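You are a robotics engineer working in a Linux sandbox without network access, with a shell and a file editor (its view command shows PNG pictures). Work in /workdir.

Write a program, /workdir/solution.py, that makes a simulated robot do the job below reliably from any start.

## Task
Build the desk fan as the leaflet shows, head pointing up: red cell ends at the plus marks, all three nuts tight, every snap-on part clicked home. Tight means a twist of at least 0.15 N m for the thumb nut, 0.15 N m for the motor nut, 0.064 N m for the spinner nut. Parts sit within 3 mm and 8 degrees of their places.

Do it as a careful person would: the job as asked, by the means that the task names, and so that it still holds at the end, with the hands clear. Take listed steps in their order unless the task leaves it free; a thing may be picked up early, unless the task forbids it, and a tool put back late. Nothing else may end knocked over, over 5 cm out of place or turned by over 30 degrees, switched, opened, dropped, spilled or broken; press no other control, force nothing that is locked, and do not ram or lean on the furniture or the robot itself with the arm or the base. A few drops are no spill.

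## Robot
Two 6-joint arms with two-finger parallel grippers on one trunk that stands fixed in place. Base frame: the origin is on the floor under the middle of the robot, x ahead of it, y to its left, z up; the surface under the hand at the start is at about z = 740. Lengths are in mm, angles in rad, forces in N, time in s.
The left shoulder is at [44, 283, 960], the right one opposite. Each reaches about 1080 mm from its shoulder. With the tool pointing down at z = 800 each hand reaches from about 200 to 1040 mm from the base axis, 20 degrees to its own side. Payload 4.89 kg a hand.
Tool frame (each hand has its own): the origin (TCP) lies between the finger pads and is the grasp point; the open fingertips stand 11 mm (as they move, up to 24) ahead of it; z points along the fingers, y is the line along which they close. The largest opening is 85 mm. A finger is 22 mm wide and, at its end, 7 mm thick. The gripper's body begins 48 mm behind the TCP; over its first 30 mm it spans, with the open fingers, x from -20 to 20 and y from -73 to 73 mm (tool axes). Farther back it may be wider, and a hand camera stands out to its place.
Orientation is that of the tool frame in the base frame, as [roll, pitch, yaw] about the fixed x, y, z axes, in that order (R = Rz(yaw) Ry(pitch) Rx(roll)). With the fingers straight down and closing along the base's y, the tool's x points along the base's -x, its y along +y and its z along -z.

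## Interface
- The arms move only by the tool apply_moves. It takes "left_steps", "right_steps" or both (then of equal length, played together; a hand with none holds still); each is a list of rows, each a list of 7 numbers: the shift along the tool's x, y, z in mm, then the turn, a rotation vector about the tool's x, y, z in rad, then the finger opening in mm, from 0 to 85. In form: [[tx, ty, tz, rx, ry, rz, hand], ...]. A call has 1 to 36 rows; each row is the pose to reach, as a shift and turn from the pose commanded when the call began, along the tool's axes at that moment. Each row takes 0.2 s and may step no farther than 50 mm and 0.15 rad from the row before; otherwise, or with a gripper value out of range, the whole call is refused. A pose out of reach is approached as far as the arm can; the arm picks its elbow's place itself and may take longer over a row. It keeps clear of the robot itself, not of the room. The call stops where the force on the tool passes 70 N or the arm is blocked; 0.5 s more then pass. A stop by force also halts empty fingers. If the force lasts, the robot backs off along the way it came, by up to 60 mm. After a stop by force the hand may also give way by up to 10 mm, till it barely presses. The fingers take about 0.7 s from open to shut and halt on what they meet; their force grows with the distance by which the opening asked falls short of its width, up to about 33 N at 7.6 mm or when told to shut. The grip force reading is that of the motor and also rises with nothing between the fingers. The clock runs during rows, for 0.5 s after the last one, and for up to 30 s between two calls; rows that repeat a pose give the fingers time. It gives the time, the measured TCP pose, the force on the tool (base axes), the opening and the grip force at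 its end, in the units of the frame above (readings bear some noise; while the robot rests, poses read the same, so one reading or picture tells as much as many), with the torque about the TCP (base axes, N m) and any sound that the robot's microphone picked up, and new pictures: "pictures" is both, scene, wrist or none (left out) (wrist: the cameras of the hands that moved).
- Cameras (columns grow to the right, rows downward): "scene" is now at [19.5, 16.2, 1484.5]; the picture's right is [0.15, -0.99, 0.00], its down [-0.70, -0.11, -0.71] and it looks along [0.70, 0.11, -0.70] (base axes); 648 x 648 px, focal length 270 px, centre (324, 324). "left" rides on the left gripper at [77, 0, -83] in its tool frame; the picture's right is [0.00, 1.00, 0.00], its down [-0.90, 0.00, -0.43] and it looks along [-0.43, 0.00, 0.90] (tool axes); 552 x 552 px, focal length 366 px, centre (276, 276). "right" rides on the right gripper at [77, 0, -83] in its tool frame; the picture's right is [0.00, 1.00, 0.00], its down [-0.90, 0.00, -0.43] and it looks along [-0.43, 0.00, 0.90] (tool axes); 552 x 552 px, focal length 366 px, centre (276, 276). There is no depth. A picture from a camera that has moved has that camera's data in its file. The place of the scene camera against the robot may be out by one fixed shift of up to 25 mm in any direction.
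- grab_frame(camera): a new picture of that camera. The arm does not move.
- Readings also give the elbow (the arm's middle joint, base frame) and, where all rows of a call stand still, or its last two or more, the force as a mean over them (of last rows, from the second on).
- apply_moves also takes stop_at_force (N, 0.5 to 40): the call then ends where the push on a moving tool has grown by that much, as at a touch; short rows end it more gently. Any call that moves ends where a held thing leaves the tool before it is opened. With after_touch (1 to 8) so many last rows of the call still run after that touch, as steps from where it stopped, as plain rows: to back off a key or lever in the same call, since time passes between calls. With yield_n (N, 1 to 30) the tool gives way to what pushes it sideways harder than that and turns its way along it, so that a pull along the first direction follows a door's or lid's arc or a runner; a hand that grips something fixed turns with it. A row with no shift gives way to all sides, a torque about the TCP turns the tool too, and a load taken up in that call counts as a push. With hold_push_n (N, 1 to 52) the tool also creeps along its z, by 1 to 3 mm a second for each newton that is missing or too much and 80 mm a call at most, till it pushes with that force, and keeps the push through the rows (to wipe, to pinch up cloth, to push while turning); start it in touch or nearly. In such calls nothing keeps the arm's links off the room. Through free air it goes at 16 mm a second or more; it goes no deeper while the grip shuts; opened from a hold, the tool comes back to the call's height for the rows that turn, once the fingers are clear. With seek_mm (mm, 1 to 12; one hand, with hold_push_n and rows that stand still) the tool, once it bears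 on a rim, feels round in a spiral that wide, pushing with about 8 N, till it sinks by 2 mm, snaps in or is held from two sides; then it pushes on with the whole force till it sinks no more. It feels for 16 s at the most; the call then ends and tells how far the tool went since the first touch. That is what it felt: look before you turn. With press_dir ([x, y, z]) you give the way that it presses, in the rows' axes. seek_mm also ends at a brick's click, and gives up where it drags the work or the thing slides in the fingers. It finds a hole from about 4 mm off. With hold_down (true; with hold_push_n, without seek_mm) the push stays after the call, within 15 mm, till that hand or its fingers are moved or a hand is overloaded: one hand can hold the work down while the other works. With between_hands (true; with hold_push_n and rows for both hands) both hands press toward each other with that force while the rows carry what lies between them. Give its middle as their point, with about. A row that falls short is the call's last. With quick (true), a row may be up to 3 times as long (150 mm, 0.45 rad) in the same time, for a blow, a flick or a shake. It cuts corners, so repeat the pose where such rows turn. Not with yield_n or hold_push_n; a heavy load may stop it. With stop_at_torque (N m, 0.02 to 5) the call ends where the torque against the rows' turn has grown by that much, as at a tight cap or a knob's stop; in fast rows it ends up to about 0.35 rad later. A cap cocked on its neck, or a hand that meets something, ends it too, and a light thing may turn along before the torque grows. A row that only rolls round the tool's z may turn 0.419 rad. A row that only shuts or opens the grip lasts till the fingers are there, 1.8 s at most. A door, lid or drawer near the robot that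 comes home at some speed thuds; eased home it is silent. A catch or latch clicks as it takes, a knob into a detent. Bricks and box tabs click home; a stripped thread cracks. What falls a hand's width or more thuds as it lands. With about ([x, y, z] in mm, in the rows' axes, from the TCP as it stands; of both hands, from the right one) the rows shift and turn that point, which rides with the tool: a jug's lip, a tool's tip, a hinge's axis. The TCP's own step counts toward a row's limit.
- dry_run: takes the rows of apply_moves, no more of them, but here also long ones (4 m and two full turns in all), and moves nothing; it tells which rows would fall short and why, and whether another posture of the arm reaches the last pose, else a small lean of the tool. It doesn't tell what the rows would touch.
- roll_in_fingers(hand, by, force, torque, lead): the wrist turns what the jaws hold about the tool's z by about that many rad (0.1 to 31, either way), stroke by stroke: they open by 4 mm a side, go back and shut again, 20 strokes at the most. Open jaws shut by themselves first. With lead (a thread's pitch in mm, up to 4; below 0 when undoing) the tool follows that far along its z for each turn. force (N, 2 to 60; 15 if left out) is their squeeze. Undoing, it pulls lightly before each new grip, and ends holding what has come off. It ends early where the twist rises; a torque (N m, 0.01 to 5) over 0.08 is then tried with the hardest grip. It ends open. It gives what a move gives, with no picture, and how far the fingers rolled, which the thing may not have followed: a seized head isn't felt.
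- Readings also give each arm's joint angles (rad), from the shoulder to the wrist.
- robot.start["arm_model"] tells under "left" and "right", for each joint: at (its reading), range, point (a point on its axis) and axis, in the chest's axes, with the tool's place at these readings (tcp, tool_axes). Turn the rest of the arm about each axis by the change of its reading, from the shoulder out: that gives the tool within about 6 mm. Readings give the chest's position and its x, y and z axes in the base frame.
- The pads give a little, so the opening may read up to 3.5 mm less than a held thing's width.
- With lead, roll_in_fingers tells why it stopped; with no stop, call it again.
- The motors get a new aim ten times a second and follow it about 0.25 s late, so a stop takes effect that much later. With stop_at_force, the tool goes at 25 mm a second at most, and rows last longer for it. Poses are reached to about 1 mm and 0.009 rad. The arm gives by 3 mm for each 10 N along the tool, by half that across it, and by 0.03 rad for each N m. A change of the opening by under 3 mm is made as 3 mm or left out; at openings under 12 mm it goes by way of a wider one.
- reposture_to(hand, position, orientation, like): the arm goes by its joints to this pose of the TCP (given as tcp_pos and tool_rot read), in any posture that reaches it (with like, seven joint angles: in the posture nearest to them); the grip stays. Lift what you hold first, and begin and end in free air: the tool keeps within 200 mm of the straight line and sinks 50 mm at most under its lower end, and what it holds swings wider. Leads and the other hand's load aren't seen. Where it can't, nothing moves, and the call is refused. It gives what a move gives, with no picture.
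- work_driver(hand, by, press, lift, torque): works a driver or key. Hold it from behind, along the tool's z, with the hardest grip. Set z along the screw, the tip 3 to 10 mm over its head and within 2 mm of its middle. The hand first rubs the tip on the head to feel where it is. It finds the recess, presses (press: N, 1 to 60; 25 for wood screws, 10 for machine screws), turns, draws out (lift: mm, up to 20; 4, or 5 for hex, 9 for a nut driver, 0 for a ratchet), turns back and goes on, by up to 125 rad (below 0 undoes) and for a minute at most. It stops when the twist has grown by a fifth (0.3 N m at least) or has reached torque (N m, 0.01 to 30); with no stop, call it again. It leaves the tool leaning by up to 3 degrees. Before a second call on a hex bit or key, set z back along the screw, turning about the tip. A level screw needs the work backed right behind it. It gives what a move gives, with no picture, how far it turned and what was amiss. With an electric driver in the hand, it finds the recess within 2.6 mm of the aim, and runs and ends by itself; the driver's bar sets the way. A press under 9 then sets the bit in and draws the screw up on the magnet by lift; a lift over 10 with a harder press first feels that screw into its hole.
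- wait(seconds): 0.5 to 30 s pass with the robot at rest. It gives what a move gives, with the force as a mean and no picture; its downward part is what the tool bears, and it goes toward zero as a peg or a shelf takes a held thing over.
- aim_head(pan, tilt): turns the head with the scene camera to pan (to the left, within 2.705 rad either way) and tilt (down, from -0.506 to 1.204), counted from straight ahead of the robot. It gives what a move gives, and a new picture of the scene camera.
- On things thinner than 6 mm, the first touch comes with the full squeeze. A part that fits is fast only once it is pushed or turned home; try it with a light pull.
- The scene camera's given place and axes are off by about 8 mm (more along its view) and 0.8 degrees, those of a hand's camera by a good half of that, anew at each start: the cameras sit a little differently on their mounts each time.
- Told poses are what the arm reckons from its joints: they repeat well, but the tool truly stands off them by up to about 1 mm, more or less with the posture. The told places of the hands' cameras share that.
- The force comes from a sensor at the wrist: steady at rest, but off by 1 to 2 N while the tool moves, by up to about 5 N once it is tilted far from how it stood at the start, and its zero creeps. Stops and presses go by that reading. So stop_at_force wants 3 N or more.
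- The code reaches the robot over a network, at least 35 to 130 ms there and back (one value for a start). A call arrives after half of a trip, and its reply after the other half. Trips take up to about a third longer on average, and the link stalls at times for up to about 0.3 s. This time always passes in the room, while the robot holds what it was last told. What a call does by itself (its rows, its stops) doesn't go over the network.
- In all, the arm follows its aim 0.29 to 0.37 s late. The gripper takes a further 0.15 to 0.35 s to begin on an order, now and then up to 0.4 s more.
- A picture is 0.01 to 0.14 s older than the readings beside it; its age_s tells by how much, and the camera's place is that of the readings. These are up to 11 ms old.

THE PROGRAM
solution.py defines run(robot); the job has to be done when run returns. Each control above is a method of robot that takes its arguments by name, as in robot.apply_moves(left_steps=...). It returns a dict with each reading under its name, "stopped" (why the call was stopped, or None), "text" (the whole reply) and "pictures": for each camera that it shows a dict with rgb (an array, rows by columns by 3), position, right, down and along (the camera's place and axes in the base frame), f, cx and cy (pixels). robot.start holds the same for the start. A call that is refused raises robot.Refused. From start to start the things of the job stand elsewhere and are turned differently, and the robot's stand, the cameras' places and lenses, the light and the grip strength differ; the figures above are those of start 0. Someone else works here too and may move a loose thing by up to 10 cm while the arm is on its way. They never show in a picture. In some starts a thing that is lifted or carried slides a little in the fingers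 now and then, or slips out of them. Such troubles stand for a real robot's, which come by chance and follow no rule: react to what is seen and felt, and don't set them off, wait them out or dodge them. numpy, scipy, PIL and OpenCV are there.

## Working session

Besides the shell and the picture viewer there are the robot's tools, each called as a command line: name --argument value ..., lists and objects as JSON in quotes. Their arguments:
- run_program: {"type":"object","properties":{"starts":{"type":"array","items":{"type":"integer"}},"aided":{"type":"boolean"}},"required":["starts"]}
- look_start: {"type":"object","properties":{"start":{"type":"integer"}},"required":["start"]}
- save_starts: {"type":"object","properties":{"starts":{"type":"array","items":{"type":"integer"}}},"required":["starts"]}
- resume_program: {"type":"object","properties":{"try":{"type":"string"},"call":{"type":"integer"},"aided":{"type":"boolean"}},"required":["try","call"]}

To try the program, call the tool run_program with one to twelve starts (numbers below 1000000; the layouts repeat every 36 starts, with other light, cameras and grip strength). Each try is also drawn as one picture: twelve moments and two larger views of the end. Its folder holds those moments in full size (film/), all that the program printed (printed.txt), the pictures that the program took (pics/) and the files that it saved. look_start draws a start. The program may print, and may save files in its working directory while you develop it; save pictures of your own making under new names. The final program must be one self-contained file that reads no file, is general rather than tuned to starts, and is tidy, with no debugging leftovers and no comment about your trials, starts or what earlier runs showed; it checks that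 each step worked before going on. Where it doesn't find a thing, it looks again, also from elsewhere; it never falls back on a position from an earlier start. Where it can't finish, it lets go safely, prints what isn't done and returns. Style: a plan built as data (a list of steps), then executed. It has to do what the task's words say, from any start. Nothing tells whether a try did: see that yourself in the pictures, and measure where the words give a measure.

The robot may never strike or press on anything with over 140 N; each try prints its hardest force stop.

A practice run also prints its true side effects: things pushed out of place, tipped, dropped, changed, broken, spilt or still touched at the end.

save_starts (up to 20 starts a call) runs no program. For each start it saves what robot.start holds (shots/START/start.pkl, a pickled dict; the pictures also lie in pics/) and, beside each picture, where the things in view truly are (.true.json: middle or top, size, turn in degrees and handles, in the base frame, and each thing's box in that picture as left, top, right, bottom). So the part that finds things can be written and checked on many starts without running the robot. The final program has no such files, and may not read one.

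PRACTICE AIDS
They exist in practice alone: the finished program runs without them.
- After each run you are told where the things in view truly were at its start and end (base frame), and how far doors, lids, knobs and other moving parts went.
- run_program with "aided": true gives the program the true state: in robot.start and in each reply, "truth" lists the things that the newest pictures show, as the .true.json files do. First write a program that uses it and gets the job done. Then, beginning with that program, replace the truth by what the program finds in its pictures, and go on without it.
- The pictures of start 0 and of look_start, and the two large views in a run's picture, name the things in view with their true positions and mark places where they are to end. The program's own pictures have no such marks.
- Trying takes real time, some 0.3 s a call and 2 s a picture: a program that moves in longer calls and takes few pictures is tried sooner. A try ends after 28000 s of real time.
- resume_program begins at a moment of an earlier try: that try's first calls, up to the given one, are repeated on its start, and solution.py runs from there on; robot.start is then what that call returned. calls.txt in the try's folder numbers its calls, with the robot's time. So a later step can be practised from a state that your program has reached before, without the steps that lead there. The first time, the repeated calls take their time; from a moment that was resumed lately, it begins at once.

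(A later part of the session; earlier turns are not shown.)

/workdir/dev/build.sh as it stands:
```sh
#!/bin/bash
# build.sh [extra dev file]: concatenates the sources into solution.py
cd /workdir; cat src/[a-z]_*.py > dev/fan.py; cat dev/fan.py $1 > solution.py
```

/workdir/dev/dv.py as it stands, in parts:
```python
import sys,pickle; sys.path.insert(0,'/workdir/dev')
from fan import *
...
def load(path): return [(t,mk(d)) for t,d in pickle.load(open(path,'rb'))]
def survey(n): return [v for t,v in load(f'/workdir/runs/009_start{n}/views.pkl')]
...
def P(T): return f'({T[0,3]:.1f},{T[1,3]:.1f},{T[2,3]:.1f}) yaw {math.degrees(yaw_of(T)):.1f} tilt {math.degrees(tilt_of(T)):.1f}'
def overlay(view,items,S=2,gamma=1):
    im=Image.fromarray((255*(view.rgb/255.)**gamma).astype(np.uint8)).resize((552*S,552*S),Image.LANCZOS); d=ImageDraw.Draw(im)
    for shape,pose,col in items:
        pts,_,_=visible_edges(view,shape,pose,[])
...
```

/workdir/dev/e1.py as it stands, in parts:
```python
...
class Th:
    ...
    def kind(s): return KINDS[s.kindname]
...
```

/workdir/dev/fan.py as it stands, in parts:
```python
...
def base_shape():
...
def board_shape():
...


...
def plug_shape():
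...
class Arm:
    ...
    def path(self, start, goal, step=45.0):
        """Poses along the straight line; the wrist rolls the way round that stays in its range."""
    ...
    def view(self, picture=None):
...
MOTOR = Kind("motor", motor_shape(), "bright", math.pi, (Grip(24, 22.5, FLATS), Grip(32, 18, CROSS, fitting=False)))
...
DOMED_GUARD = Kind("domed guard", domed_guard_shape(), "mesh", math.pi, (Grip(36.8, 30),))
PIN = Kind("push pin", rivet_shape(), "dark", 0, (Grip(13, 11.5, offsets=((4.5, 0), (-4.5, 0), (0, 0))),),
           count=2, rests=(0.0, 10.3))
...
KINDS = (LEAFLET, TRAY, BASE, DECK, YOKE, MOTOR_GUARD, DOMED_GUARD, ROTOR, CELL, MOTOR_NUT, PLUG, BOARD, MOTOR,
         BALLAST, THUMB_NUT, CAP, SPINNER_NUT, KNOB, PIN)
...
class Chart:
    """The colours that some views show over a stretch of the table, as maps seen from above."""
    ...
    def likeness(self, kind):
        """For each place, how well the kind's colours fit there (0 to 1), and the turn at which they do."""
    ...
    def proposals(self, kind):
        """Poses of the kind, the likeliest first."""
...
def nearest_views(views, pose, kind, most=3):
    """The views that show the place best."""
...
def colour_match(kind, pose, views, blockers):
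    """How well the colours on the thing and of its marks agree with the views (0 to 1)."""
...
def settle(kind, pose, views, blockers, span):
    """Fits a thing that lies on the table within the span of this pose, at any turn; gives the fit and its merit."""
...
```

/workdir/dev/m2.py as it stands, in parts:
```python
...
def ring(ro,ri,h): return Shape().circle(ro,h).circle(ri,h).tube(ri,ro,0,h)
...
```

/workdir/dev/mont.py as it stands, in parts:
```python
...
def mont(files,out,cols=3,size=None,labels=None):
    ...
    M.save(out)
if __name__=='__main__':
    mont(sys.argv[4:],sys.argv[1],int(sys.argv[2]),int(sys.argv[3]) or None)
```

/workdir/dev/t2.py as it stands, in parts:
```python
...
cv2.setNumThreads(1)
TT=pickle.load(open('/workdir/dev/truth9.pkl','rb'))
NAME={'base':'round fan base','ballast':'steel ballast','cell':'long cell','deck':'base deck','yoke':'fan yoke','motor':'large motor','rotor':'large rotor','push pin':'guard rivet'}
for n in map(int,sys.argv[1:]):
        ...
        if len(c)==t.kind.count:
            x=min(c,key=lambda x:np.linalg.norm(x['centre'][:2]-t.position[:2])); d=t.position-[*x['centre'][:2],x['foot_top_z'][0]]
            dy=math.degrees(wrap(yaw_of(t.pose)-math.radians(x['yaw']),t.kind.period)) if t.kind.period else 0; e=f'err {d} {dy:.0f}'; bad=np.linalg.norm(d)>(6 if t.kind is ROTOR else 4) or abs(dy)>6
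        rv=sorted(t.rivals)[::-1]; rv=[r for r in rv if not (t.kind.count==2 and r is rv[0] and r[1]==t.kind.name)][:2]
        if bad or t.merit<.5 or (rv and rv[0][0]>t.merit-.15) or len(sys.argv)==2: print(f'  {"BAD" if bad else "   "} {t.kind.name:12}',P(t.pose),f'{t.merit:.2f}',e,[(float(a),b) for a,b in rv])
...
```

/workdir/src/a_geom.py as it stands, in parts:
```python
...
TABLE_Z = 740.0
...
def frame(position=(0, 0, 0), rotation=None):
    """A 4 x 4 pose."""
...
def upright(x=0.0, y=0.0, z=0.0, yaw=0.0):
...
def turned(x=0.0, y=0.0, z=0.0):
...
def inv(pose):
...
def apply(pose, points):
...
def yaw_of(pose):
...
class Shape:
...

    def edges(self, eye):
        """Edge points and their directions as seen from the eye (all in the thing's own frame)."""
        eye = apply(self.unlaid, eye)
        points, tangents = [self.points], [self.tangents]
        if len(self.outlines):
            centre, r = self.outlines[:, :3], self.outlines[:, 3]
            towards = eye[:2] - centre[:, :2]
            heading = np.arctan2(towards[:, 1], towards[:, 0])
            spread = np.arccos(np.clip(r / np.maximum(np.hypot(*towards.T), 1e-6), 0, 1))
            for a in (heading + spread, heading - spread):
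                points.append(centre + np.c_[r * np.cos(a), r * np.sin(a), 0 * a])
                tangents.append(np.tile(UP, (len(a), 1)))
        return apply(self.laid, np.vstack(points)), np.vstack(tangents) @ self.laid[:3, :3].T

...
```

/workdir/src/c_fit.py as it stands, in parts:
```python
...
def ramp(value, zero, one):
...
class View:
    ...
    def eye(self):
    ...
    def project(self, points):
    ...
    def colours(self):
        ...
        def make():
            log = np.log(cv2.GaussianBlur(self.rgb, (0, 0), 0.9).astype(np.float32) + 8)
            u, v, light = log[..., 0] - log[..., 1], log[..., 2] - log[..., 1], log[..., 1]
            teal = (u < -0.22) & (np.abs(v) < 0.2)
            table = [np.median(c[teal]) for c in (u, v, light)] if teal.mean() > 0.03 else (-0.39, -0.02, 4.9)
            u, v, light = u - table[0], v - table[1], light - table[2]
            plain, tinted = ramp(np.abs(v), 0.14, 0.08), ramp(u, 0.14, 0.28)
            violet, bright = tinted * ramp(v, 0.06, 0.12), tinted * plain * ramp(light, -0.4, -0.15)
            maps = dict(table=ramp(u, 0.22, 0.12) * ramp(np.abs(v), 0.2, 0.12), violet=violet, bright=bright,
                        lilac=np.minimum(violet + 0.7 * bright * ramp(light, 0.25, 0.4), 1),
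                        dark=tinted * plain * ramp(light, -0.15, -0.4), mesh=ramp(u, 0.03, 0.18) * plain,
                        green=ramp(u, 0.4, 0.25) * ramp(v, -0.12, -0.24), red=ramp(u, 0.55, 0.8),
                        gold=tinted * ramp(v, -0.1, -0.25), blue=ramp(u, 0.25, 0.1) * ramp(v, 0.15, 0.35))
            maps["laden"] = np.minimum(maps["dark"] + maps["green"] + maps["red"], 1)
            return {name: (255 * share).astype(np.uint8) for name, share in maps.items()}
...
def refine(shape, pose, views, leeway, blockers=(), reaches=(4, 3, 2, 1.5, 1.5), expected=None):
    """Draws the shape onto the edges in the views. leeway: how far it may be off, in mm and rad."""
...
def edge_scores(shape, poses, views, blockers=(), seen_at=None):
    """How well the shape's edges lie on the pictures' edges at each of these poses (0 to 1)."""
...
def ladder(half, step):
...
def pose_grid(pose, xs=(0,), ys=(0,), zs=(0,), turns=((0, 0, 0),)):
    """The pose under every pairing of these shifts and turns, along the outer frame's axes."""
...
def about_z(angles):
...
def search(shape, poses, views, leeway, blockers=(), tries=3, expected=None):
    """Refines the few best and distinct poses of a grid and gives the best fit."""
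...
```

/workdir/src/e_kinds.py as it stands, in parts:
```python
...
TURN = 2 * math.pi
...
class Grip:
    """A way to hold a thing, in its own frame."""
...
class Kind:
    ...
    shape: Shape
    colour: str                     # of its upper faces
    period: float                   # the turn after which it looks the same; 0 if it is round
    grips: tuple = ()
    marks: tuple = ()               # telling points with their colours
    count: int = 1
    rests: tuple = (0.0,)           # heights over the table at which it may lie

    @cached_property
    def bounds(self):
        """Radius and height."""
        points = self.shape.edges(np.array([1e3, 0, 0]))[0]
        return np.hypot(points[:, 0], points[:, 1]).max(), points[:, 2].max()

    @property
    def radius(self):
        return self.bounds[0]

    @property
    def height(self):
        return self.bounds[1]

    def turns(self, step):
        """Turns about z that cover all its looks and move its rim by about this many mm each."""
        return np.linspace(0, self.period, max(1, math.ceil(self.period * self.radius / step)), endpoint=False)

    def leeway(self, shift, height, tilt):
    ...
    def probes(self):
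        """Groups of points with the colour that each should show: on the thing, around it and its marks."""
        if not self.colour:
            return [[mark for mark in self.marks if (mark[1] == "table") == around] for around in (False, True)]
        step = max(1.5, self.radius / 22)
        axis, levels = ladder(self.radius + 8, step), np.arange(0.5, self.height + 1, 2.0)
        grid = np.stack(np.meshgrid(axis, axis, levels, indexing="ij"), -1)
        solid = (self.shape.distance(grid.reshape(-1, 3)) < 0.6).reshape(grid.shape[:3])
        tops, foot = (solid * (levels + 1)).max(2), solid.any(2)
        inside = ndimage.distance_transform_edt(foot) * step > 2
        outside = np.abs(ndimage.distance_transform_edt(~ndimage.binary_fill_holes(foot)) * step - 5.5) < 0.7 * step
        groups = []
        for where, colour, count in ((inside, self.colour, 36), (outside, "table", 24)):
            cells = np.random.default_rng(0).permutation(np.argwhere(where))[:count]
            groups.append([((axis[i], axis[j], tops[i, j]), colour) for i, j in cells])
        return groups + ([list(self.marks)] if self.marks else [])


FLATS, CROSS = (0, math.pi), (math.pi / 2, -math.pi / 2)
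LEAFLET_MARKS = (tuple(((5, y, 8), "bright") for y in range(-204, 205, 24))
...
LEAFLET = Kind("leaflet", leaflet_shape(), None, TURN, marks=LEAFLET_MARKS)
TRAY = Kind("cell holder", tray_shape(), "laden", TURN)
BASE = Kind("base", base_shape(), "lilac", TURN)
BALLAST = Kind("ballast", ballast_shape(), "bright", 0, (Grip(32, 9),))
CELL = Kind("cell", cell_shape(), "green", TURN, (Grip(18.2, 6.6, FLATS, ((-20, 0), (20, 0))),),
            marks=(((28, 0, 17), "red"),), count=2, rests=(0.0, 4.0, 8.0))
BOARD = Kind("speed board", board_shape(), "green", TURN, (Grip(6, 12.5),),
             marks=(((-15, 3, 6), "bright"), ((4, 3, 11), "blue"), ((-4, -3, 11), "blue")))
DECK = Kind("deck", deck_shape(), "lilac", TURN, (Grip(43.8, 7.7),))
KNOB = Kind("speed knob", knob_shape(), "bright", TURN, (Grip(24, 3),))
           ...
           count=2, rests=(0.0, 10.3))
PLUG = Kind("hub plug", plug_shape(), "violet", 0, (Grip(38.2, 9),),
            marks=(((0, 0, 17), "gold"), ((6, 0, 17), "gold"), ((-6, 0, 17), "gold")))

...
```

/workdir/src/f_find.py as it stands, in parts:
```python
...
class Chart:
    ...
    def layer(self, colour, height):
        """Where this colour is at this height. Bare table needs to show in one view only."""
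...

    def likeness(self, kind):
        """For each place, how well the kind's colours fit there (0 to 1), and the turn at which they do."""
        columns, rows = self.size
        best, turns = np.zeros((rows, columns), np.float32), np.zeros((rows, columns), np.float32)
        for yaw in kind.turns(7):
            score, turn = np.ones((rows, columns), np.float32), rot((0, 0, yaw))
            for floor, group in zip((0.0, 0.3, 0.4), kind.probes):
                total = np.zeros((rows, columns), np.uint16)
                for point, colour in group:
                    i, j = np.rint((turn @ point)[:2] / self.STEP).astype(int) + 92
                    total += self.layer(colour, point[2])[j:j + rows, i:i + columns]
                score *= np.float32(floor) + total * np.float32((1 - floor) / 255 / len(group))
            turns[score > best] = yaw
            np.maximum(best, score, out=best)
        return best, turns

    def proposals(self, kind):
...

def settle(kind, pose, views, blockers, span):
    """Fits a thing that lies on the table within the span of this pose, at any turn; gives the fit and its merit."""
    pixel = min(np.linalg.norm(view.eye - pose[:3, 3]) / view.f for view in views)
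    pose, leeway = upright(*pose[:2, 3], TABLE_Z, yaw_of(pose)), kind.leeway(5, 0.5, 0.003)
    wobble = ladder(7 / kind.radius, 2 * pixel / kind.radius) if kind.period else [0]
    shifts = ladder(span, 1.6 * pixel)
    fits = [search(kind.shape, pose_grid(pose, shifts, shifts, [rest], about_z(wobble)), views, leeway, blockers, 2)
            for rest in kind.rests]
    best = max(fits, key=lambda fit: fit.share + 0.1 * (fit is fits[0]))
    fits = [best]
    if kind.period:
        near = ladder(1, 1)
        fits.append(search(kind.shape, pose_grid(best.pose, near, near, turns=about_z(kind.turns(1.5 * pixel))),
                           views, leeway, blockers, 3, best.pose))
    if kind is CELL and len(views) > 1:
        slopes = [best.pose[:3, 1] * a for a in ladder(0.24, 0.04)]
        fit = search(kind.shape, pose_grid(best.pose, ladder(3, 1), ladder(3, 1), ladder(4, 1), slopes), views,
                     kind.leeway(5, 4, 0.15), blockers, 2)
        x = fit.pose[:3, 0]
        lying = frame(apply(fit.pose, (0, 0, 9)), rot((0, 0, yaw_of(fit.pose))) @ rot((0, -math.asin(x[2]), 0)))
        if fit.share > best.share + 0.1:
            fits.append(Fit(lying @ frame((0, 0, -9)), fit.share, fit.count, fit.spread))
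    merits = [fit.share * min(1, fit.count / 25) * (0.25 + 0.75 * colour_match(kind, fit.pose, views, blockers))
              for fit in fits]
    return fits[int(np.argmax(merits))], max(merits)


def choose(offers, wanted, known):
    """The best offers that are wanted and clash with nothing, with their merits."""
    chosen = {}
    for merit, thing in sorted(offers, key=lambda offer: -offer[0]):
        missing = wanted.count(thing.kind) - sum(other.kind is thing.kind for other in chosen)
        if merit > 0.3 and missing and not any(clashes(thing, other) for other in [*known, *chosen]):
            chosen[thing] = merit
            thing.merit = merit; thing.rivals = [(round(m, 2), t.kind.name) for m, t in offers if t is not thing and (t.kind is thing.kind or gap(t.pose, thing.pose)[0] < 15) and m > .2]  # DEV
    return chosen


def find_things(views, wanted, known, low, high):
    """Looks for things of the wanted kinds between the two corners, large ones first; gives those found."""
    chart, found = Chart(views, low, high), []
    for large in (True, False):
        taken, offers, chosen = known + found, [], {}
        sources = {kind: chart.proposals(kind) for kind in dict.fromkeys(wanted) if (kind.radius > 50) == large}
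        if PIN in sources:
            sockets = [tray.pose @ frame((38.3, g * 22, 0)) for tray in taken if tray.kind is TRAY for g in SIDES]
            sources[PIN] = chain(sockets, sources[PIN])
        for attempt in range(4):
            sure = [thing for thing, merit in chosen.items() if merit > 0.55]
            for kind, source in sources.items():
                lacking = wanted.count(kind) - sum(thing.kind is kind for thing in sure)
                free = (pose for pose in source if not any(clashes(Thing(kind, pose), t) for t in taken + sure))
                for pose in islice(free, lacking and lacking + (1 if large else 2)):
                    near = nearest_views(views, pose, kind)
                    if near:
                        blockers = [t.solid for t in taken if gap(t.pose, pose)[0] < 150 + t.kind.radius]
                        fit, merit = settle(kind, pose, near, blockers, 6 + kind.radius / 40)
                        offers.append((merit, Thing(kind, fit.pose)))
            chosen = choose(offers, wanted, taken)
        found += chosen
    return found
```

```bash
cd /workdir; cat > dev/t3.py <<'E'
import sys,time; sys.path.insert(0,'/workdir/dev')
from dv import *
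TT=pickle.load(open('/workdir/dev/truth9.pkl','rb'))
NAME={'base':'round fan base','ballast':'steel ballast','cell':'long cell','deck':'base deck','yoke':'fan yoke','motor':'large motor','rotor':'large rotor','push pin':'guard rivet'}
def crop(v,shape,pose,half=45,S=3,draw=True):
    u,w=v.project(apply(pose,[0,0,12]))
    im=overlay(v,[(shape,pose,'red')] if draw else [],S)
    return im.crop((int((u-half)*S),int((w-half)*S),int((u+half)*S),int((w+half)*S)))
if __name__=='__main__':
    ims=[]
    for arg in sys.argv[1:]:
        n,name=arg.split(':'); n=int(n); name=name.replace('_',' '); k=next(k for k in KINDS if k.name==name); V=survey(n)
        for x in TT[n]:
            if x['name']==NAME.get(name,name):
                pose=upright(*x['centre'][:2],x['foot_top_z'][0],math.radians(x['yaw'])); near=nearest_views(V,pose,k)
                fit,m=settle(k,pose,near,[],3)
                ch=Chart(V,pose[:2,3]-100,pose[:2,3]+100); sc,tu=ch.likeness(k)
                print(n,name,P(pose),'->',P(fit.pose),'share %.2f count %d merit %.2f col %.2f'%(fit.share,fit.count,m,colour_match(k,fit.pose,near,[])),'likeness here %.2f max %.2f'%(sc[38:43,38:43].max(),sc.max()))
                half=max(45,k.radius*1.5); 
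                ims+=[crop(v,k.shape,fit.pose,half,draw=i<2).resize((270,270)) for i,v in enumerate(near[:2]+near[:1])]
    mont(ims,'/workdir/view/t3.png',6)
E
python3 dev/t3.py 1:motor 4:motor 6:motor 7:motor 4:speed_board 9:speed_board 0:hub_plug 12:domed_guard
```

```text
1 motor (648.0,-167.0,740.0) yaw 69.0 tilt 0.0 -> (647.4,-168.1,739.5) yaw 68.8 tilt 0.0 share 0.77 count 299 merit 0.71 col 0.90 likeness here 0.92 max 0.92
4 motor (732.0,155.0,740.0) yaw -16.0 tilt 0.0 -> (731.7,155.7,739.3) yaw -15.9 tilt 0.1 share 0.78 count 235 merit 0.72 col 0.89 likeness here 0.89 max 0.89
6 motor (896.0,16.0,740.0) yaw -101.0 tilt 0.0 -> (894.9,15.8,739.7) yaw -100.3 tilt 0.0 share 0.67 count 291 merit 0.58 col 0.83 likeness here 0.86 max 0.86
7 motor (735.0,-66.0,740.0) yaw -10.0 tilt 0.0 -> (735.7,-65.6,739.7) yaw -9.7 tilt 0.1 share 0.91 count 295 merit 0.81 col 0.85 likeness here 0.88 max 0.88
4 speed board (616.0,503.0,740.0) yaw -94.0 tilt 0.0 -> (615.8,503.8,739.8) yaw -94.2 tilt 0.0 share 0.82 count 322 merit 0.37 col 0.26 likeness here 0.26 max 0.33
9 speed board (1037.0,367.0,740.0) yaw -37.0 tilt 0.0 -> (1036.6,366.5,739.3) yaw -37.2 tilt 0.0 share 0.88 count 287 merit 0.36 col 0.21 likeness here 0.34 max 0.34
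0 hub plug (934.0,65.0,740.0) yaw 12.0 tilt 0.0 -> (935.2,66.2,739.7) yaw 12.0 tilt 0.0 share 0.62 count 510 merit 0.46 col 0.67 likeness here 0.53 max 0.53
12 domed guard (941.0,-478.0,740.0) yaw -22.0 tilt 0.0 -> (940.9,-477.3,739.8) yaw -21.6 tilt 0.0 share 0.96 count 506 merit 0.93 col 0.95 likeness here 0.74 max 0.77
```

View /workdir/view/t3.png

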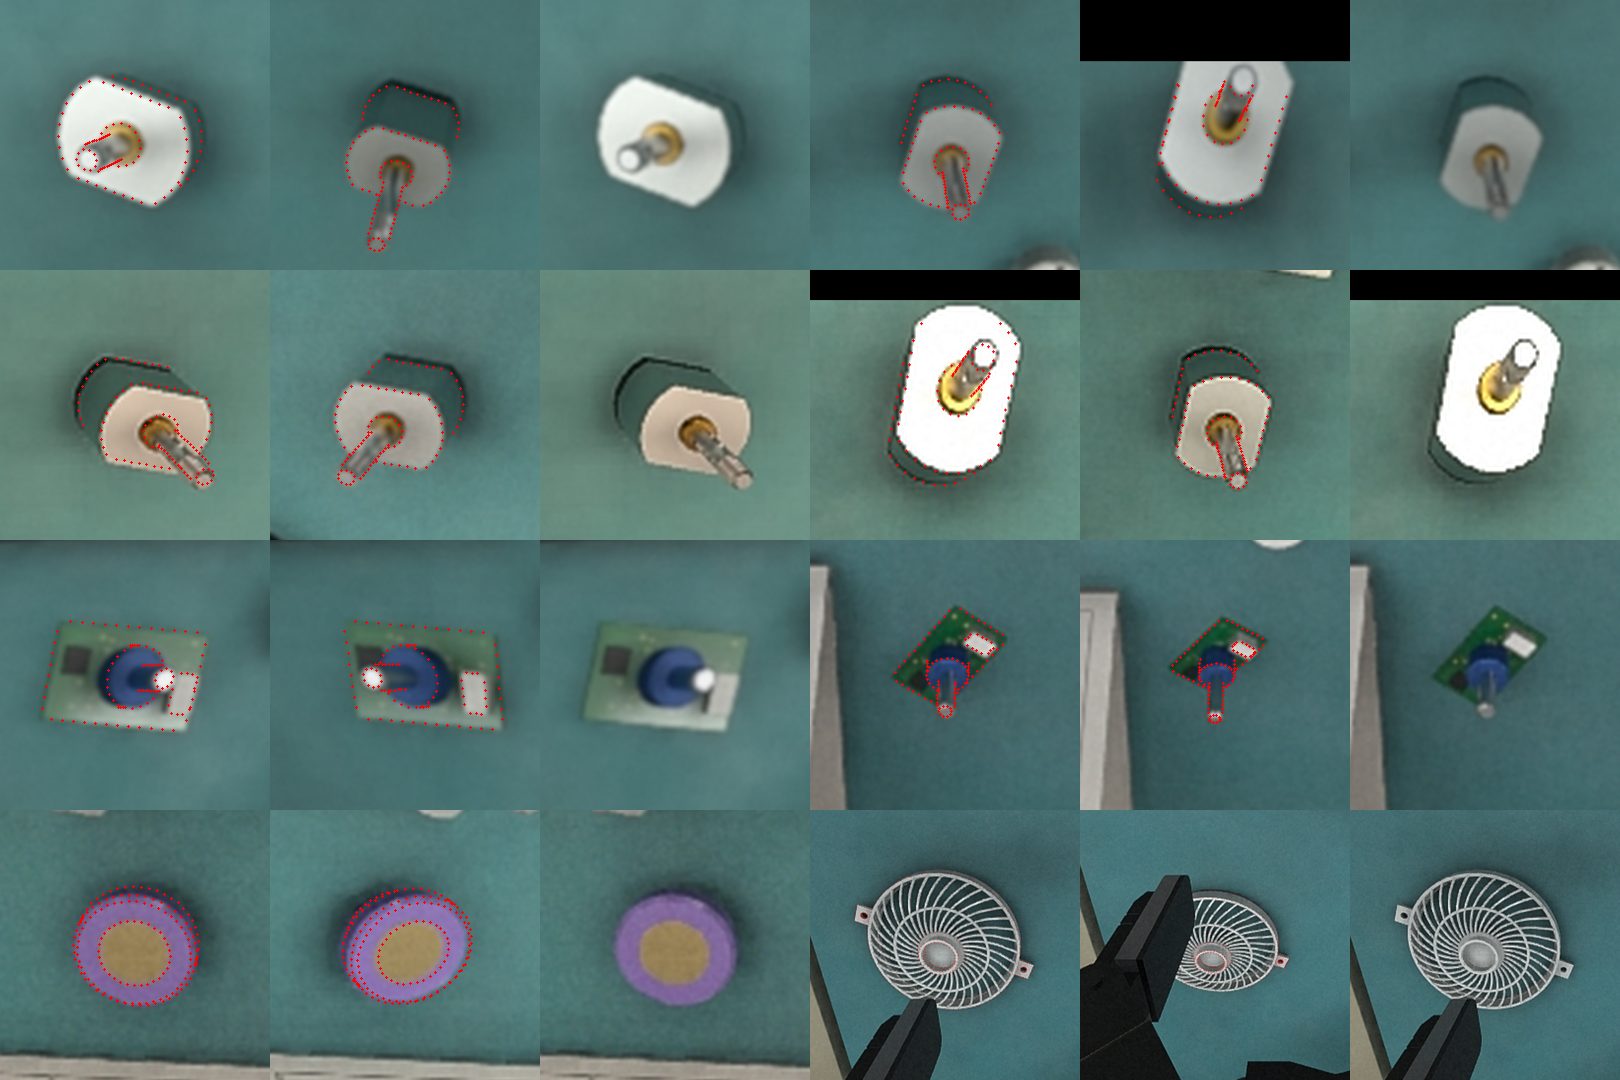

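```bash
cd /workdir; python3 - <<'E'
import sys; sys.path.insert(0,'dev')
from t3 import *
for n in (1,4,7):
    V=survey(n); ch=Chart(V,(390,-640),(1220,820))
    print([ (x['centre'],x['yaw']) for x in TT[n] if x['name']=='large motor'])
    for p in islice(ch.proposals(MOTOR),4):
        near=nearest_views(V,p,MOTOR); f,m=settle(MOTOR,p,near,[],6.4); print('  ',P(p),'->',P(f.pose),round(m,2))
E
```

```text
[([648.0, -167.0, 774.0], 69.0)]
   (1110.0,-255.0,740.0) yaw 90.0 tilt 0.0 -> (1109.1,-255.1,740.0) yaw 84.3 tilt 0.0 0.06
   (1110.0,-242.5,740.0) yaw 90.0 tilt 0.0 -> (1109.3,-235.1,740.0) yaw -93.9 tilt 0.0 0.07
   (1110.0,-267.5,740.0) yaw 90.0 tilt 0.0 -> (1108.6,-275.6,740.0) yaw 83.1 tilt 0.0 0.05
   (1077.5,62.5,740.0) yaw 0.0 tilt 0.0 -> (1074.8,55.9,740.0) yaw -25.2 tilt 0.0 0.11
[([732.0, 155.0, 774.0], -16.0)]
   (472.5,155.0,740.0) yaw 157.5 tilt 0.0 -> (473.8,154.8,740.0) yaw -178.4 tilt 0.0 0.19
   (1110.0,710.0,740.0) yaw 90.0 tilt 0.0 -> (1110.4,697.4,740.0) yaw -96.0 tilt 0.0 0.07
   (1110.0,697.5,740.0) yaw 90.0 tilt 0.0 -> (1113.3,703.5,740.0) yaw -177.2 tilt 0.0 0.05
   (1110.0,685.0,740.0) yaw 90.0 tilt 0.0 -> (1110.9,677.0,740.0) yaw -95.5 tilt 0.0 0.09
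[([735.0, -66.0, 774.0], -10.0)]
   (1112.5,-255.0,740.0) yaw 90.0 tilt 0.0 -> (1112.9,-261.5,740.0) yaw -91.2 tilt 0.0 0.11
   (1112.5,-242.5,740.0) yaw 90.0 tilt 0.0 -> (1101.4,-233.0,740.0) yaw -133.8 tilt 0.0 0.03
   (1112.5,-347.5,740.0) yaw 90.0 tilt 0.0 -> (1113.2,-340.6,740.0) yaw 92.2 tilt 0.0 0.12
   (1112.5,-412.5,740.0) yaw 90.0 tilt 0.0 -> (1111.9,-416.9,740.0) yaw -91.9 tilt 0.0 0.1
```

```bash
cd /workdir; python3 - <<'E'
s=open('src/f_find.py').read()
s=s.replace('''    def likeness(self, kind):''','''    @cached_property
    def bench(self):
        """The places that lie well within the table's edges."""
        labels, _ = ndimage.label(ndimage.binary_opening(self.layer("table", 0)[92:-92, 92:-92] > 128, iterations=3))
        mask = np.zeros(labels.shape, np.uint8)
        if labels.any():
            largest = (labels == np.bincount(labels[labels > 0]).argmax()).astype(np.uint8)
            cv2.fillConvexPoly(mask, cv2.convexHull(cv2.findNonZero(largest)), 1)
        return cv2.erode(mask, np.ones((9, 9), np.uint8))

    def likeness(self, kind):''')
s=s.replace("        return best, turns\n","        return best * self.bench, turns\n")
a=s.index('def settle'); b=s.index('def choose')
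s=s[:a]+'''def merit_of(kind, fit, views, blockers):
    return fit.share * min(1, fit.count / 25) * (0.25 + 0.75 * colour_match(kind, fit.pose, views, blockers))


def best_turn(kind, fit, views, blockers):
    """Tries the thing at all its turns, going by the edges that tell them apart."""
    pixel = min(np.linalg.norm(view.eye - fit.pose[:3, 3]) / view.f for view in views)
    yaws, near = kind.turns(1.2 * pixel), ladder(0.7, 0.7)
    poses = pose_grid(fit.pose, near, near, turns=about_z(yaws))
    scores = edge_scores(kind.shape.telling, poses, views, blockers, fit.pose).reshape(len(yaws), -1).max(1)
    peaks = np.flatnonzero(scores == ndimage.maximum_filter1d(scores, 9, mode="wrap"))
    starts = [*yaws[peaks[np.argsort(-scores[peaks])[:3]]], 0, kind.period / 2]
    fits = [refine(kind.shape, fit.pose @ turned(z=yaw), views, kind.leeway(5, 0.5, 0.003), blockers, (3, 2, 1.5, 1.5))
            for yaw in starts]
    return max(fits, key=lambda f: merit_of(kind, f, views, blockers)
               * (0.5 + refine(kind.shape.telling, f.pose, views, np.zeros(6), blockers, (1.5,)).share))


def sloping_cell(fit, views, blockers):
    """A cell may lie with one end on its holder."""
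    slopes, near = [fit.pose[:3, 1] * a for a in ladder(0.24, 0.04)], ladder(3, 1)
    other = search(CELL.shape, pose_grid(fit.pose, near, near, ladder(4, 1), slopes), views, CELL.leeway(5, 4, 0.15),
                   blockers, 2)
    lying = upright(*apply(other.pose, (0, 0, 9)), yaw_of(other.pose)) @ turned(y=-math.asin(other.pose[2, 0]))
    other.pose = lying @ frame((0, 0, -9))
    return other if other.share > fit.share + 0.1 else fit


def settle(kind, pose, views, blockers, span):
    """Fits a thing that lies on the table within the span of this pose, at any turn; gives the fit and its merit."""
    pixel = min(np.linalg.norm(view.eye - pose[:3, 3]) / view.f for view in views)
    pose, leeway = upright(*pose[:2, 3], TABLE_Z, yaw_of(pose)), kind.leeway(5, 0.5, 0.003)
    wobble = ladder(8 / kind.radius, 2 * pixel / kind.radius) if kind.period else [0]
    shifts = ladder(span, 1.6 * pixel)
    fits = [search(kind.shape, pose_grid(pose, shifts, shifts, [rest], about_z(wobble)), views, leeway, blockers, 2)
            for rest in kind.rests]
    fit = max(fits, key=lambda f: f.share + 0.1 * (f is fits[0]))
    if kind.period and fit.share > 0.2:
        fit = best_turn(kind, fit, views, blockers)
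    if kind is CELL and len(views) > 1:
        fit = sloping_cell(fit, views, blockers)
    return fit, merit_of(kind, fit, views, blockers)


'''+s[b:]
s=s.replace('''                for pose in islice(free, lacking and lacking + (1 if large else 2)):
''','''                doubtful = [thing.pose for thing in chosen if thing.kind is kind and thing not in sure]
                for pose in [*islice(free, lacking and lacking + (1 if large else 2)), *doubtful * (attempt == 1)]:
''').replace("6 + kind.radius / 40","6 + min(kind.radius, 90) / 20")
open('src/f_find.py','w').write(s)

s=open('src/a_geom.py').read()
s=s.replace('''    def edges(self, eye):''','''    @cached_property
    def telling(self):
        """The shape without the edges that look the same at every turn."""
        shape = copy.copy(self)
        if np.allclose(self.laid, np.eye(4)):
            keep = (np.abs((self.points * self.tangents)[:, :2].sum(1)) > 1e-6) | (np.abs(self.tangents[:, 2]) > 0.5)
            shape.points, shape.tangents = self.points[keep], self.tangents[keep]
            shape.outlines = self.outlines[self.outlines[:, :2].any(1)]
        return shape

    def edges(self, eye):''')
open('src/a_geom.py','w').write(s)

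s=open('src/e_kinds.py').read()
s=s.replace('''FLATS, CROSS =''','''def ring(r, z, colour, n=8):
    return tuple(((r * math.cos(a), r * math.sin(a), z), colour) for a in np.arange(n) * TURN / n)


FLATS, CROSS =''')
s=s.replace('''BASE = Kind("base", base_shape(), "lilac", TURN)''','''BASE = Kind("base", base_shape(), "lilac", TURN, marks=(((37, 24, 6), "red"), ((-37, 24, 6), "red")))''')
s=s.replace('''BOARD = Kind("speed board", board_shape(), "green", TURN, (Grip(6, 12.5),),
             marks=(((-15, 3, 6), "bright"), ((4, 3, 11), "blue"), ((-4, -3, 11), "blue")))''','''BOARD = Kind("speed board", board_shape(), None, TURN, (Grip(6, 12.5),),
             marks=(((-15, 1, 6), "bright"), ((-15, 5, 6), "bright"), *ring(5.5, 11, "blue", 6), *ring(28, 0, "table")))''')
s=s.replace('''(Grip(43.8, 7.7),))''','''(Grip(43.8, 7.7),), marks=(((0, -43, 5), "table"),))''')
s=s.replace('''PLUG = Kind("hub plug", plug_shape(), "violet", 0, (Grip(38.2, 9),),
            marks=(((0, 0, 17), "gold"), ((6, 0, 17), "gold"), ((-6, 0, 17), "gold")))''','''PLUG = Kind("hub plug", plug_shape(), None, 0, (Grip(38.2, 9),),
            marks=(*ring(6, 17, "gold"), *ring(14.5, 17, "violet"), *ring(25, 17, "table")))''')
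open('src/e_kinds.py','w').write(s)
s=open('dev/t2.py').read()
s=s.replace("rv=[r for r in rv if not (t.kind.count==2 and r is rv[0] and r[1]==t.kind.name)][:2]","rv=[r for r in rv if r[1]!=t.kind.name][:2]")
open('dev/t2.py','w').write(s)
E
dev/build.sh; (python3 dev/t2.py 0 1 2 4 5 6 > /tmp/a.txt &  python3 dev/t2.py 7 8 9 10 11 12 > /tmp/b.txt; wait); cat /tmp/a.txt /tmp/b.txt
```

```text
start 0 19 of 22 12.7s ['motor nut', 'hub plug', 'ballast']
      speed knob   (893.9,242.8,740.1) yaw 142.4 tilt 0.0 0.82 err [-0.09  1.79  0.12] 1 [(0.73, 'spinner nut')]
  BAD pivot cap    (1003.0,304.6,740.0) yaw -103.0 tilt 0.1 0.64 err [ 70.95 121.62  -0.03] 62 []
      cell         (650.7,613.7,739.7) yaw -40.2 tilt 0.0 0.47 err [-1.28  0.73 -0.29] -0 []
start 1 20 of 22 10.9s ['deck', 'motor']
      speed knob   (840.7,534.5,740.0) yaw 81.1 tilt 0.0 0.77 err [-0.3  -0.48  0.01] -1 [(0.66, 'spinner nut')]
start 2 21 of 22 11.3s ['push pin']
      deck         (629.8,169.4,739.7) yaw 86.3 tilt 0.1 0.44 err [-1.2   0.43 -0.32] -1 []
      speed knob   (876.3,247.2,740.3) yaw 19.3 tilt 0.0 0.71 err [-0.7   0.23  0.34] 0 [(0.57, 'spinner nut')]
start 4 21 of 22 11.2s ['motor']
      cell         (596.7,578.6,739.2) yaw 98.2 tilt 0.0 0.50 err [-0.33  0.56 -0.82] -1 []
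start 5 22 of 22 9.1s []
      speed knob   (860.5,193.7,740.0) yaw -160.2 tilt 0.0 0.75 err [-0.5   0.68 -0.03] 1 [(0.61, 'spinner nut')]
start 6 22 of 22 9.1s []
      speed knob   (991.3,174.8,739.7) yaw 116.0 tilt 0.0 0.77 err [-1.68 -0.19 -0.28] -0 [(0.67, 'spinner nut')]
  BAD motor        (1043.2,334.1,740.0) yaw -81.4 tilt 0.0 0.38 err [147.22 318.06   0.02] 20 []
start 7 21 of 22 9.5s ['motor']
      speed knob   (815.0,79.5,740.6) yaw 45.2 tilt 0.0 0.73 err [-0.    0.46  0.61] 0 [(0.65, 'spinner nut')]
start 8 22 of 22 10.7s []
      speed knob   (878.4,387.9,740.9) yaw -109.2 tilt 0.0 0.75 err [-0.62  0.9   0.94] 1 [(0.63, 'spinner nut')]
start 9 22 of 22 9.3s []
start 10 22 of 22 9.9s []
      speed knob   (937.5,230.6,740.6) yaw -5.4 tilt 0.0 0.82 err [0.54 0.56 0.56] -0 [(0.67, 'spinner nut')]
  BAD cell         (756.0,381.0,744.2) yaw -176.1 tilt 7.5 0.78 err [-0.99 -0.02  4.19] -0 []
start 11 22 of 22 10.5s []
start 12 22 of 22 10.0s []
```

```bash
cd /workdir; python3 - <<'E'
import sys; sys.path.insert(0,'dev')
from t3 import *
ims=[]
for n in (0,1,7):
    V=survey(n); ch=Chart(V,(390,-640),(1220,820))
    t=ch.layer('table',0)[92:-92,92:-92]; sc,_=ch.likeness(MOTOR)
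    ims.append(Image.fromarray(np.dstack([t,ch.bench*128,(sc*255).astype(np.uint8)])))
    ims.append(Image.fromarray(np.dstack([ch.layer('table',30),ch.layer('bright',30),ch.layer('bright',30)])[92:-92,92:-92]))
mont(ims,'view/a.png',6)
E
```

```text
(no output)
```

View /workdir/view/a.png

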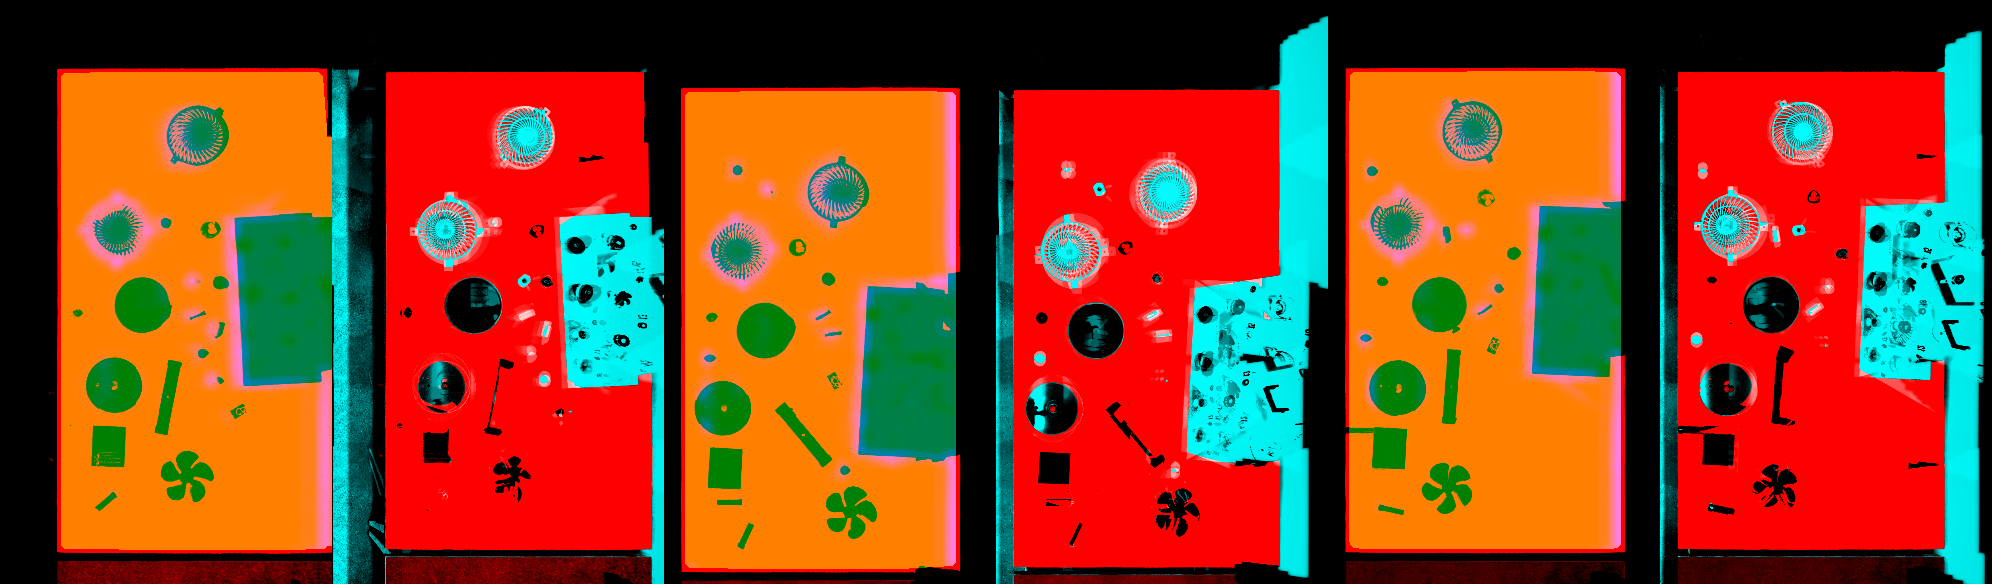

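```bash
cd /workdir; python3 - <<'E'
s=open('src/e_kinds.py').read()
s=s.replace('''        outside = np.abs(ndimage.distance_transform_edt(~ndimage.binary_fill_holes(foot)) * step - 5.5) < 0.7 * step
        groups = []
''','''        away, nearest = ndimage.distance_transform_edt(~ndimage.binary_fill_holes(foot), return_indices=True)
        outside, tops, groups = np.abs(away * step - 5.5) < 0.7 * step, tops[tuple(nearest)], []
''')
open('src/e_kinds.py','w').write(s)
s=open('src/f_find.py').read()
s=s.replace("if kind.period and fit.share > 0.2:","if kind.period and fit.share > 0.2 and kind is not LEAFLET:")
open('src/f_find.py','w').write(s)
E
dev/build.sh; (python3 dev/t2.py 0 1 2 4 5 6 > /tmp/a.txt &  python3 dev/t2.py 7 8 9 10 11 12 > /tmp/b.txt; wait); cat /tmp/a.txt /tmp/b.txt; python3 dev/t3.py 1:deck 2:deck 0:cell 4:cell
```

```text
start 0 22 of 22 12.6s []
      cell         (650.7,613.7,739.7) yaw -40.2 tilt 0.0 0.47 err [-1.28  0.73 -0.29] -0 []
start 1 21 of 22 10.6s ['deck']
      speed knob   (840.7,534.5,740.0) yaw 81.1 tilt 0.0 0.77 err [-0.3  -0.48  0.01] -1 [(0.66, 'spinner nut')]
start 2 21 of 22 10.8s ['push pin']
      deck         (629.8,169.4,739.7) yaw 86.3 tilt 0.1 0.44 err [-1.2   0.43 -0.32] -1 []
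      speed knob   (876.3,247.2,740.4) yaw 19.1 tilt 0.0 0.70 err [-0.7   0.23  0.35] 0 [(0.57, 'spinner nut')]
start 4 22 of 22 11.2s []
      cell         (596.7,578.6,739.2) yaw 98.2 tilt 0.0 0.50 err [-0.33  0.56 -0.82] -1 []
start 5 22 of 22 10.2s []
      speed knob   (860.5,193.7,740.0) yaw -160.2 tilt 0.0 0.75 err [-0.5   0.68 -0.03] 1 [(0.61, 'spinner nut')]
start 6 22 of 22 8.6s []
      speed knob   (991.3,174.8,739.7) yaw 116.0 tilt 0.0 0.77 err [-1.68 -0.19 -0.28] -0 [(0.67, 'spinner nut')]
start 7 22 of 22 9.2s []
      speed knob   (815.0,79.5,740.6) yaw 45.2 tilt 0.0 0.73 err [-0.    0.46  0.61] 0 [(0.65, 'spinner nut')]
start 8 22 of 22 9.5s []
      speed knob   (878.4,387.9,741.0) yaw -109.6 tilt 0.0 0.74 err [-0.63  0.88  0.95] 0 [(0.63, 'spinner nut')]
start 9 22 of 22 9.0s []
start 10 22 of 22 9.2s []
      speed knob   (937.6,230.6,740.5) yaw -5.8 tilt 0.0 0.81 err [0.56 0.56 0.55] -1 [(0.67, 'spinner nut')]
  BAD cell         (756.0,381.0,744.2) yaw -176.1 tilt 7.5 0.78 err [-0.99 -0.02  4.19] -0 []
start 11 22 of 22 10.7s []
      cell holder  (592.8,422.4,740.1) yaw 93.2 tilt 0.1 0.47  []
start 12 22 of 22 9.4s []
      speed knob   (1028.4,262.8,740.1) yaw 118.5 tilt 0.0 0.80 err [ 0.37 -0.25  0.14] -0 [(0.67, 'spinner nut'), (0.38, 'ballast')]
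1 deck (536.0,380.0,740.0) yaw -87.0 tilt 0.0 -> (535.8,379.3,739.6) yaw -87.3 tilt 0.0 share 0.86 count 326 merit 0.55 col 0.52 likeness here 0.52 max 0.58
2 deck (631.0,169.0,740.0) yaw 87.0 tilt 0.0 -> (629.8,169.4,739.7) yaw 86.3 tilt 0.1 share 0.74 count 588 merit 0.44 col 0.46 likeness here 0.89 max 0.89
0 cell (657.0,509.0,748.0) yaw 2.0 tilt 0.0 -> (656.8,509.0,747.9) yaw 2.2 tilt 0.0 share 0.76 count 242 merit 0.58 col 0.68 likeness here 0.48 max 0.48
0 cell (652.0,613.0,740.0) yaw -40.0 tilt 0.0 -> (650.8,613.7,739.7) yaw -40.2 tilt 0.0 share 0.65 count 233 merit 0.47 col 0.64 likeness here 0.66 max 0.66
4 cell (452.0,423.0,738.0) yaw 139.0 tilt 0.0 -> (452.3,424.1,740.0) yaw 139.6 tilt 0.0 share 0.77 count 108 merit 0.61 col 0.71 likeness here 0.61 max 0.61
4 cell (597.0,578.0,740.0) yaw 99.0 tilt 0.0 -> (596.7,578.5,739.2) yaw 98.1 tilt 0.0 share 0.61 count 247 merit 0.49 col 0.73 likeness here 0.68 max 0.68
```

View /workdir/view/t3.png

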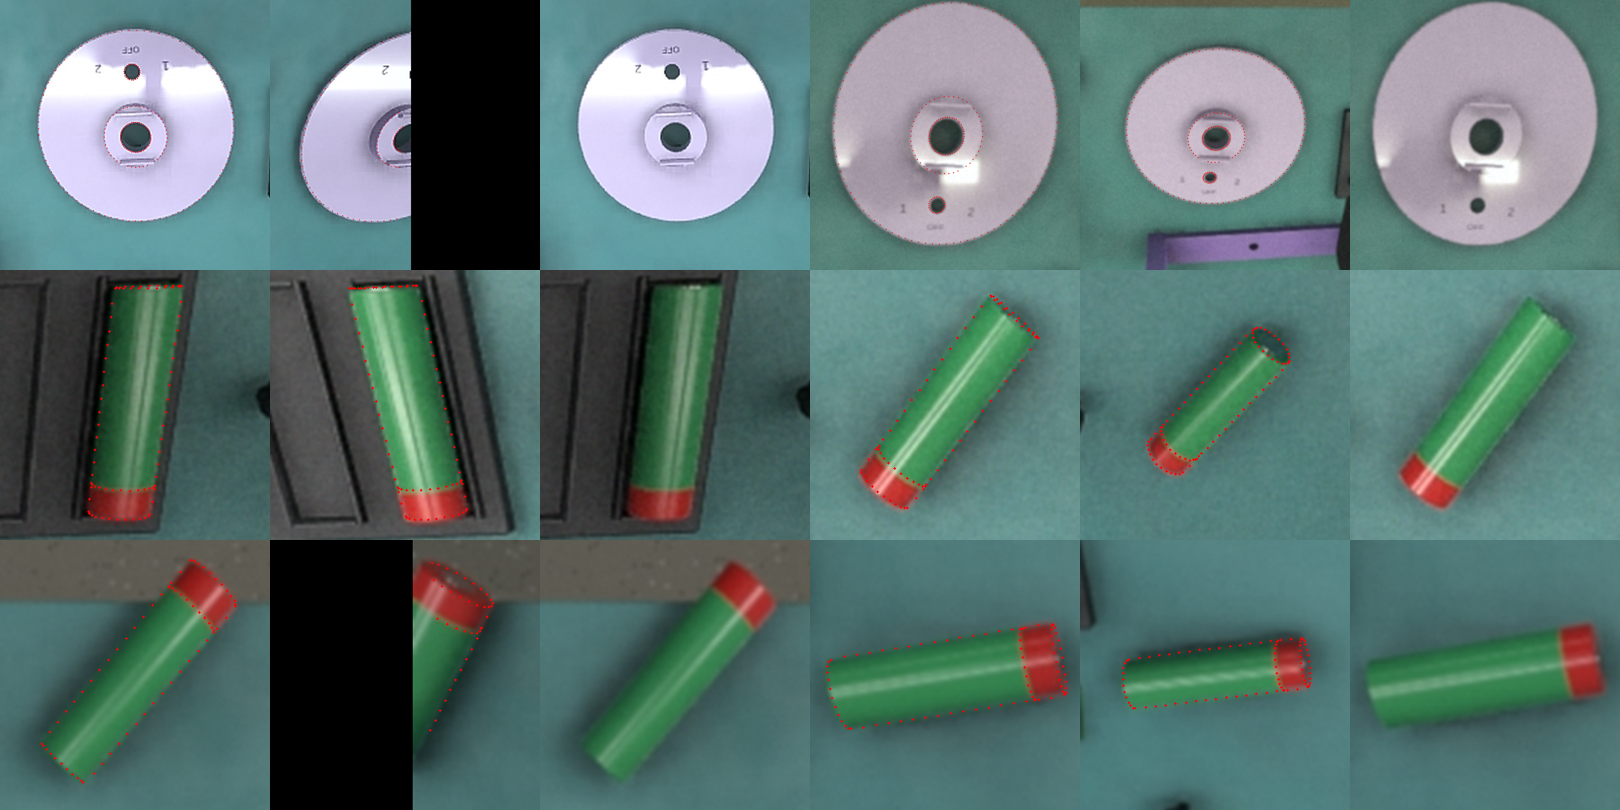

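```bash
cd /workdir; python3 - <<'E'
s=open('src/e_kinds.py').read()
s=s.replace('((0, -43, 5), "table")','((0, -43, 6), "dim")')
open('src/e_kinds.py','w').write(s)
s=open('src/c_fit.py').read()
s=s.replace('''blue=ramp(u, 0.25, 0.1) * ramp(v, 0.15, 0.35))''','''blue=ramp(u, 0.25, 0.1) * ramp(v, 0.15, 0.35),
                        dim=ramp(light, 0.0, -0.3))''')
open('src/c_fit.py','w').write(s)
E
dev/build.sh; python3 dev/t2.py 1 2; python3 - <<'E'
import sys; sys.path.insert(0,'/workdir/dev')
from t3 import *
ims=[]
for n in (2,9,11,4):
    V=survey(n); F=pickle.load(open(f'/workdir/dev/found{n}.pkl','rb')); K={k.name:k for k in KINDS}
    tray=[p for nm,p in F if nm=='cell holder'][0]
    print(n,[(x['centre'],x['tilt']) for x in TT[n] if x['name']=='guard rivet'],[P(inv(tray)@p) for nm,p in F if nm=='push pin'])
    for v in nearest_views(V,tray,TRAY)[:2]:
        im=overlay(v,[(K[nm].shape,p,'red') for nm,p in F if nm in('push pin','cell holder')],2,.6); u,w=v.project(tray[:3,3])*2
        ims.append(im.crop((int(u-220),int(w-220),int(u+220),int(w+220))))
mont(ims,'/workdir/view/a.png',4)
E
```

```text
start 1 22 of 22 10.9s []
      speed knob   (840.7,534.5,740.0) yaw 81.1 tilt 0.0 0.77 err [-0.3  -0.48  0.01] -1 [(0.66, 'spinner nut')]
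start 2 21 of 22 10.7s ['push pin']
      speed knob   (876.3,247.2,740.4) yaw 19.1 tilt 0.0 0.70 err [-0.7   0.23  0.35] 0 [(0.57, 'spinner nut')]
2 [] ['(18.4,-86.6,1.6) yaw 86.5 tilt 0.1']
9 [] ['(19.1,144.5,0.8) yaw 89.1 tilt 0.0', '(61.1,-41.8,0.4) yaw 89.1 tilt 0.0']
11 [] ['(-1.7,-79.6,0.3) yaw -93.2 tilt 0.1', '(-182.1,-237.9,-0.2) yaw -93.2 tilt 0.1']
4 [] ['(185.5,210.0,0.6) yaw 87.1 tilt 0.1', '(-71.4,121.4,0.4) yaw 87.1 tilt 0.1']
```

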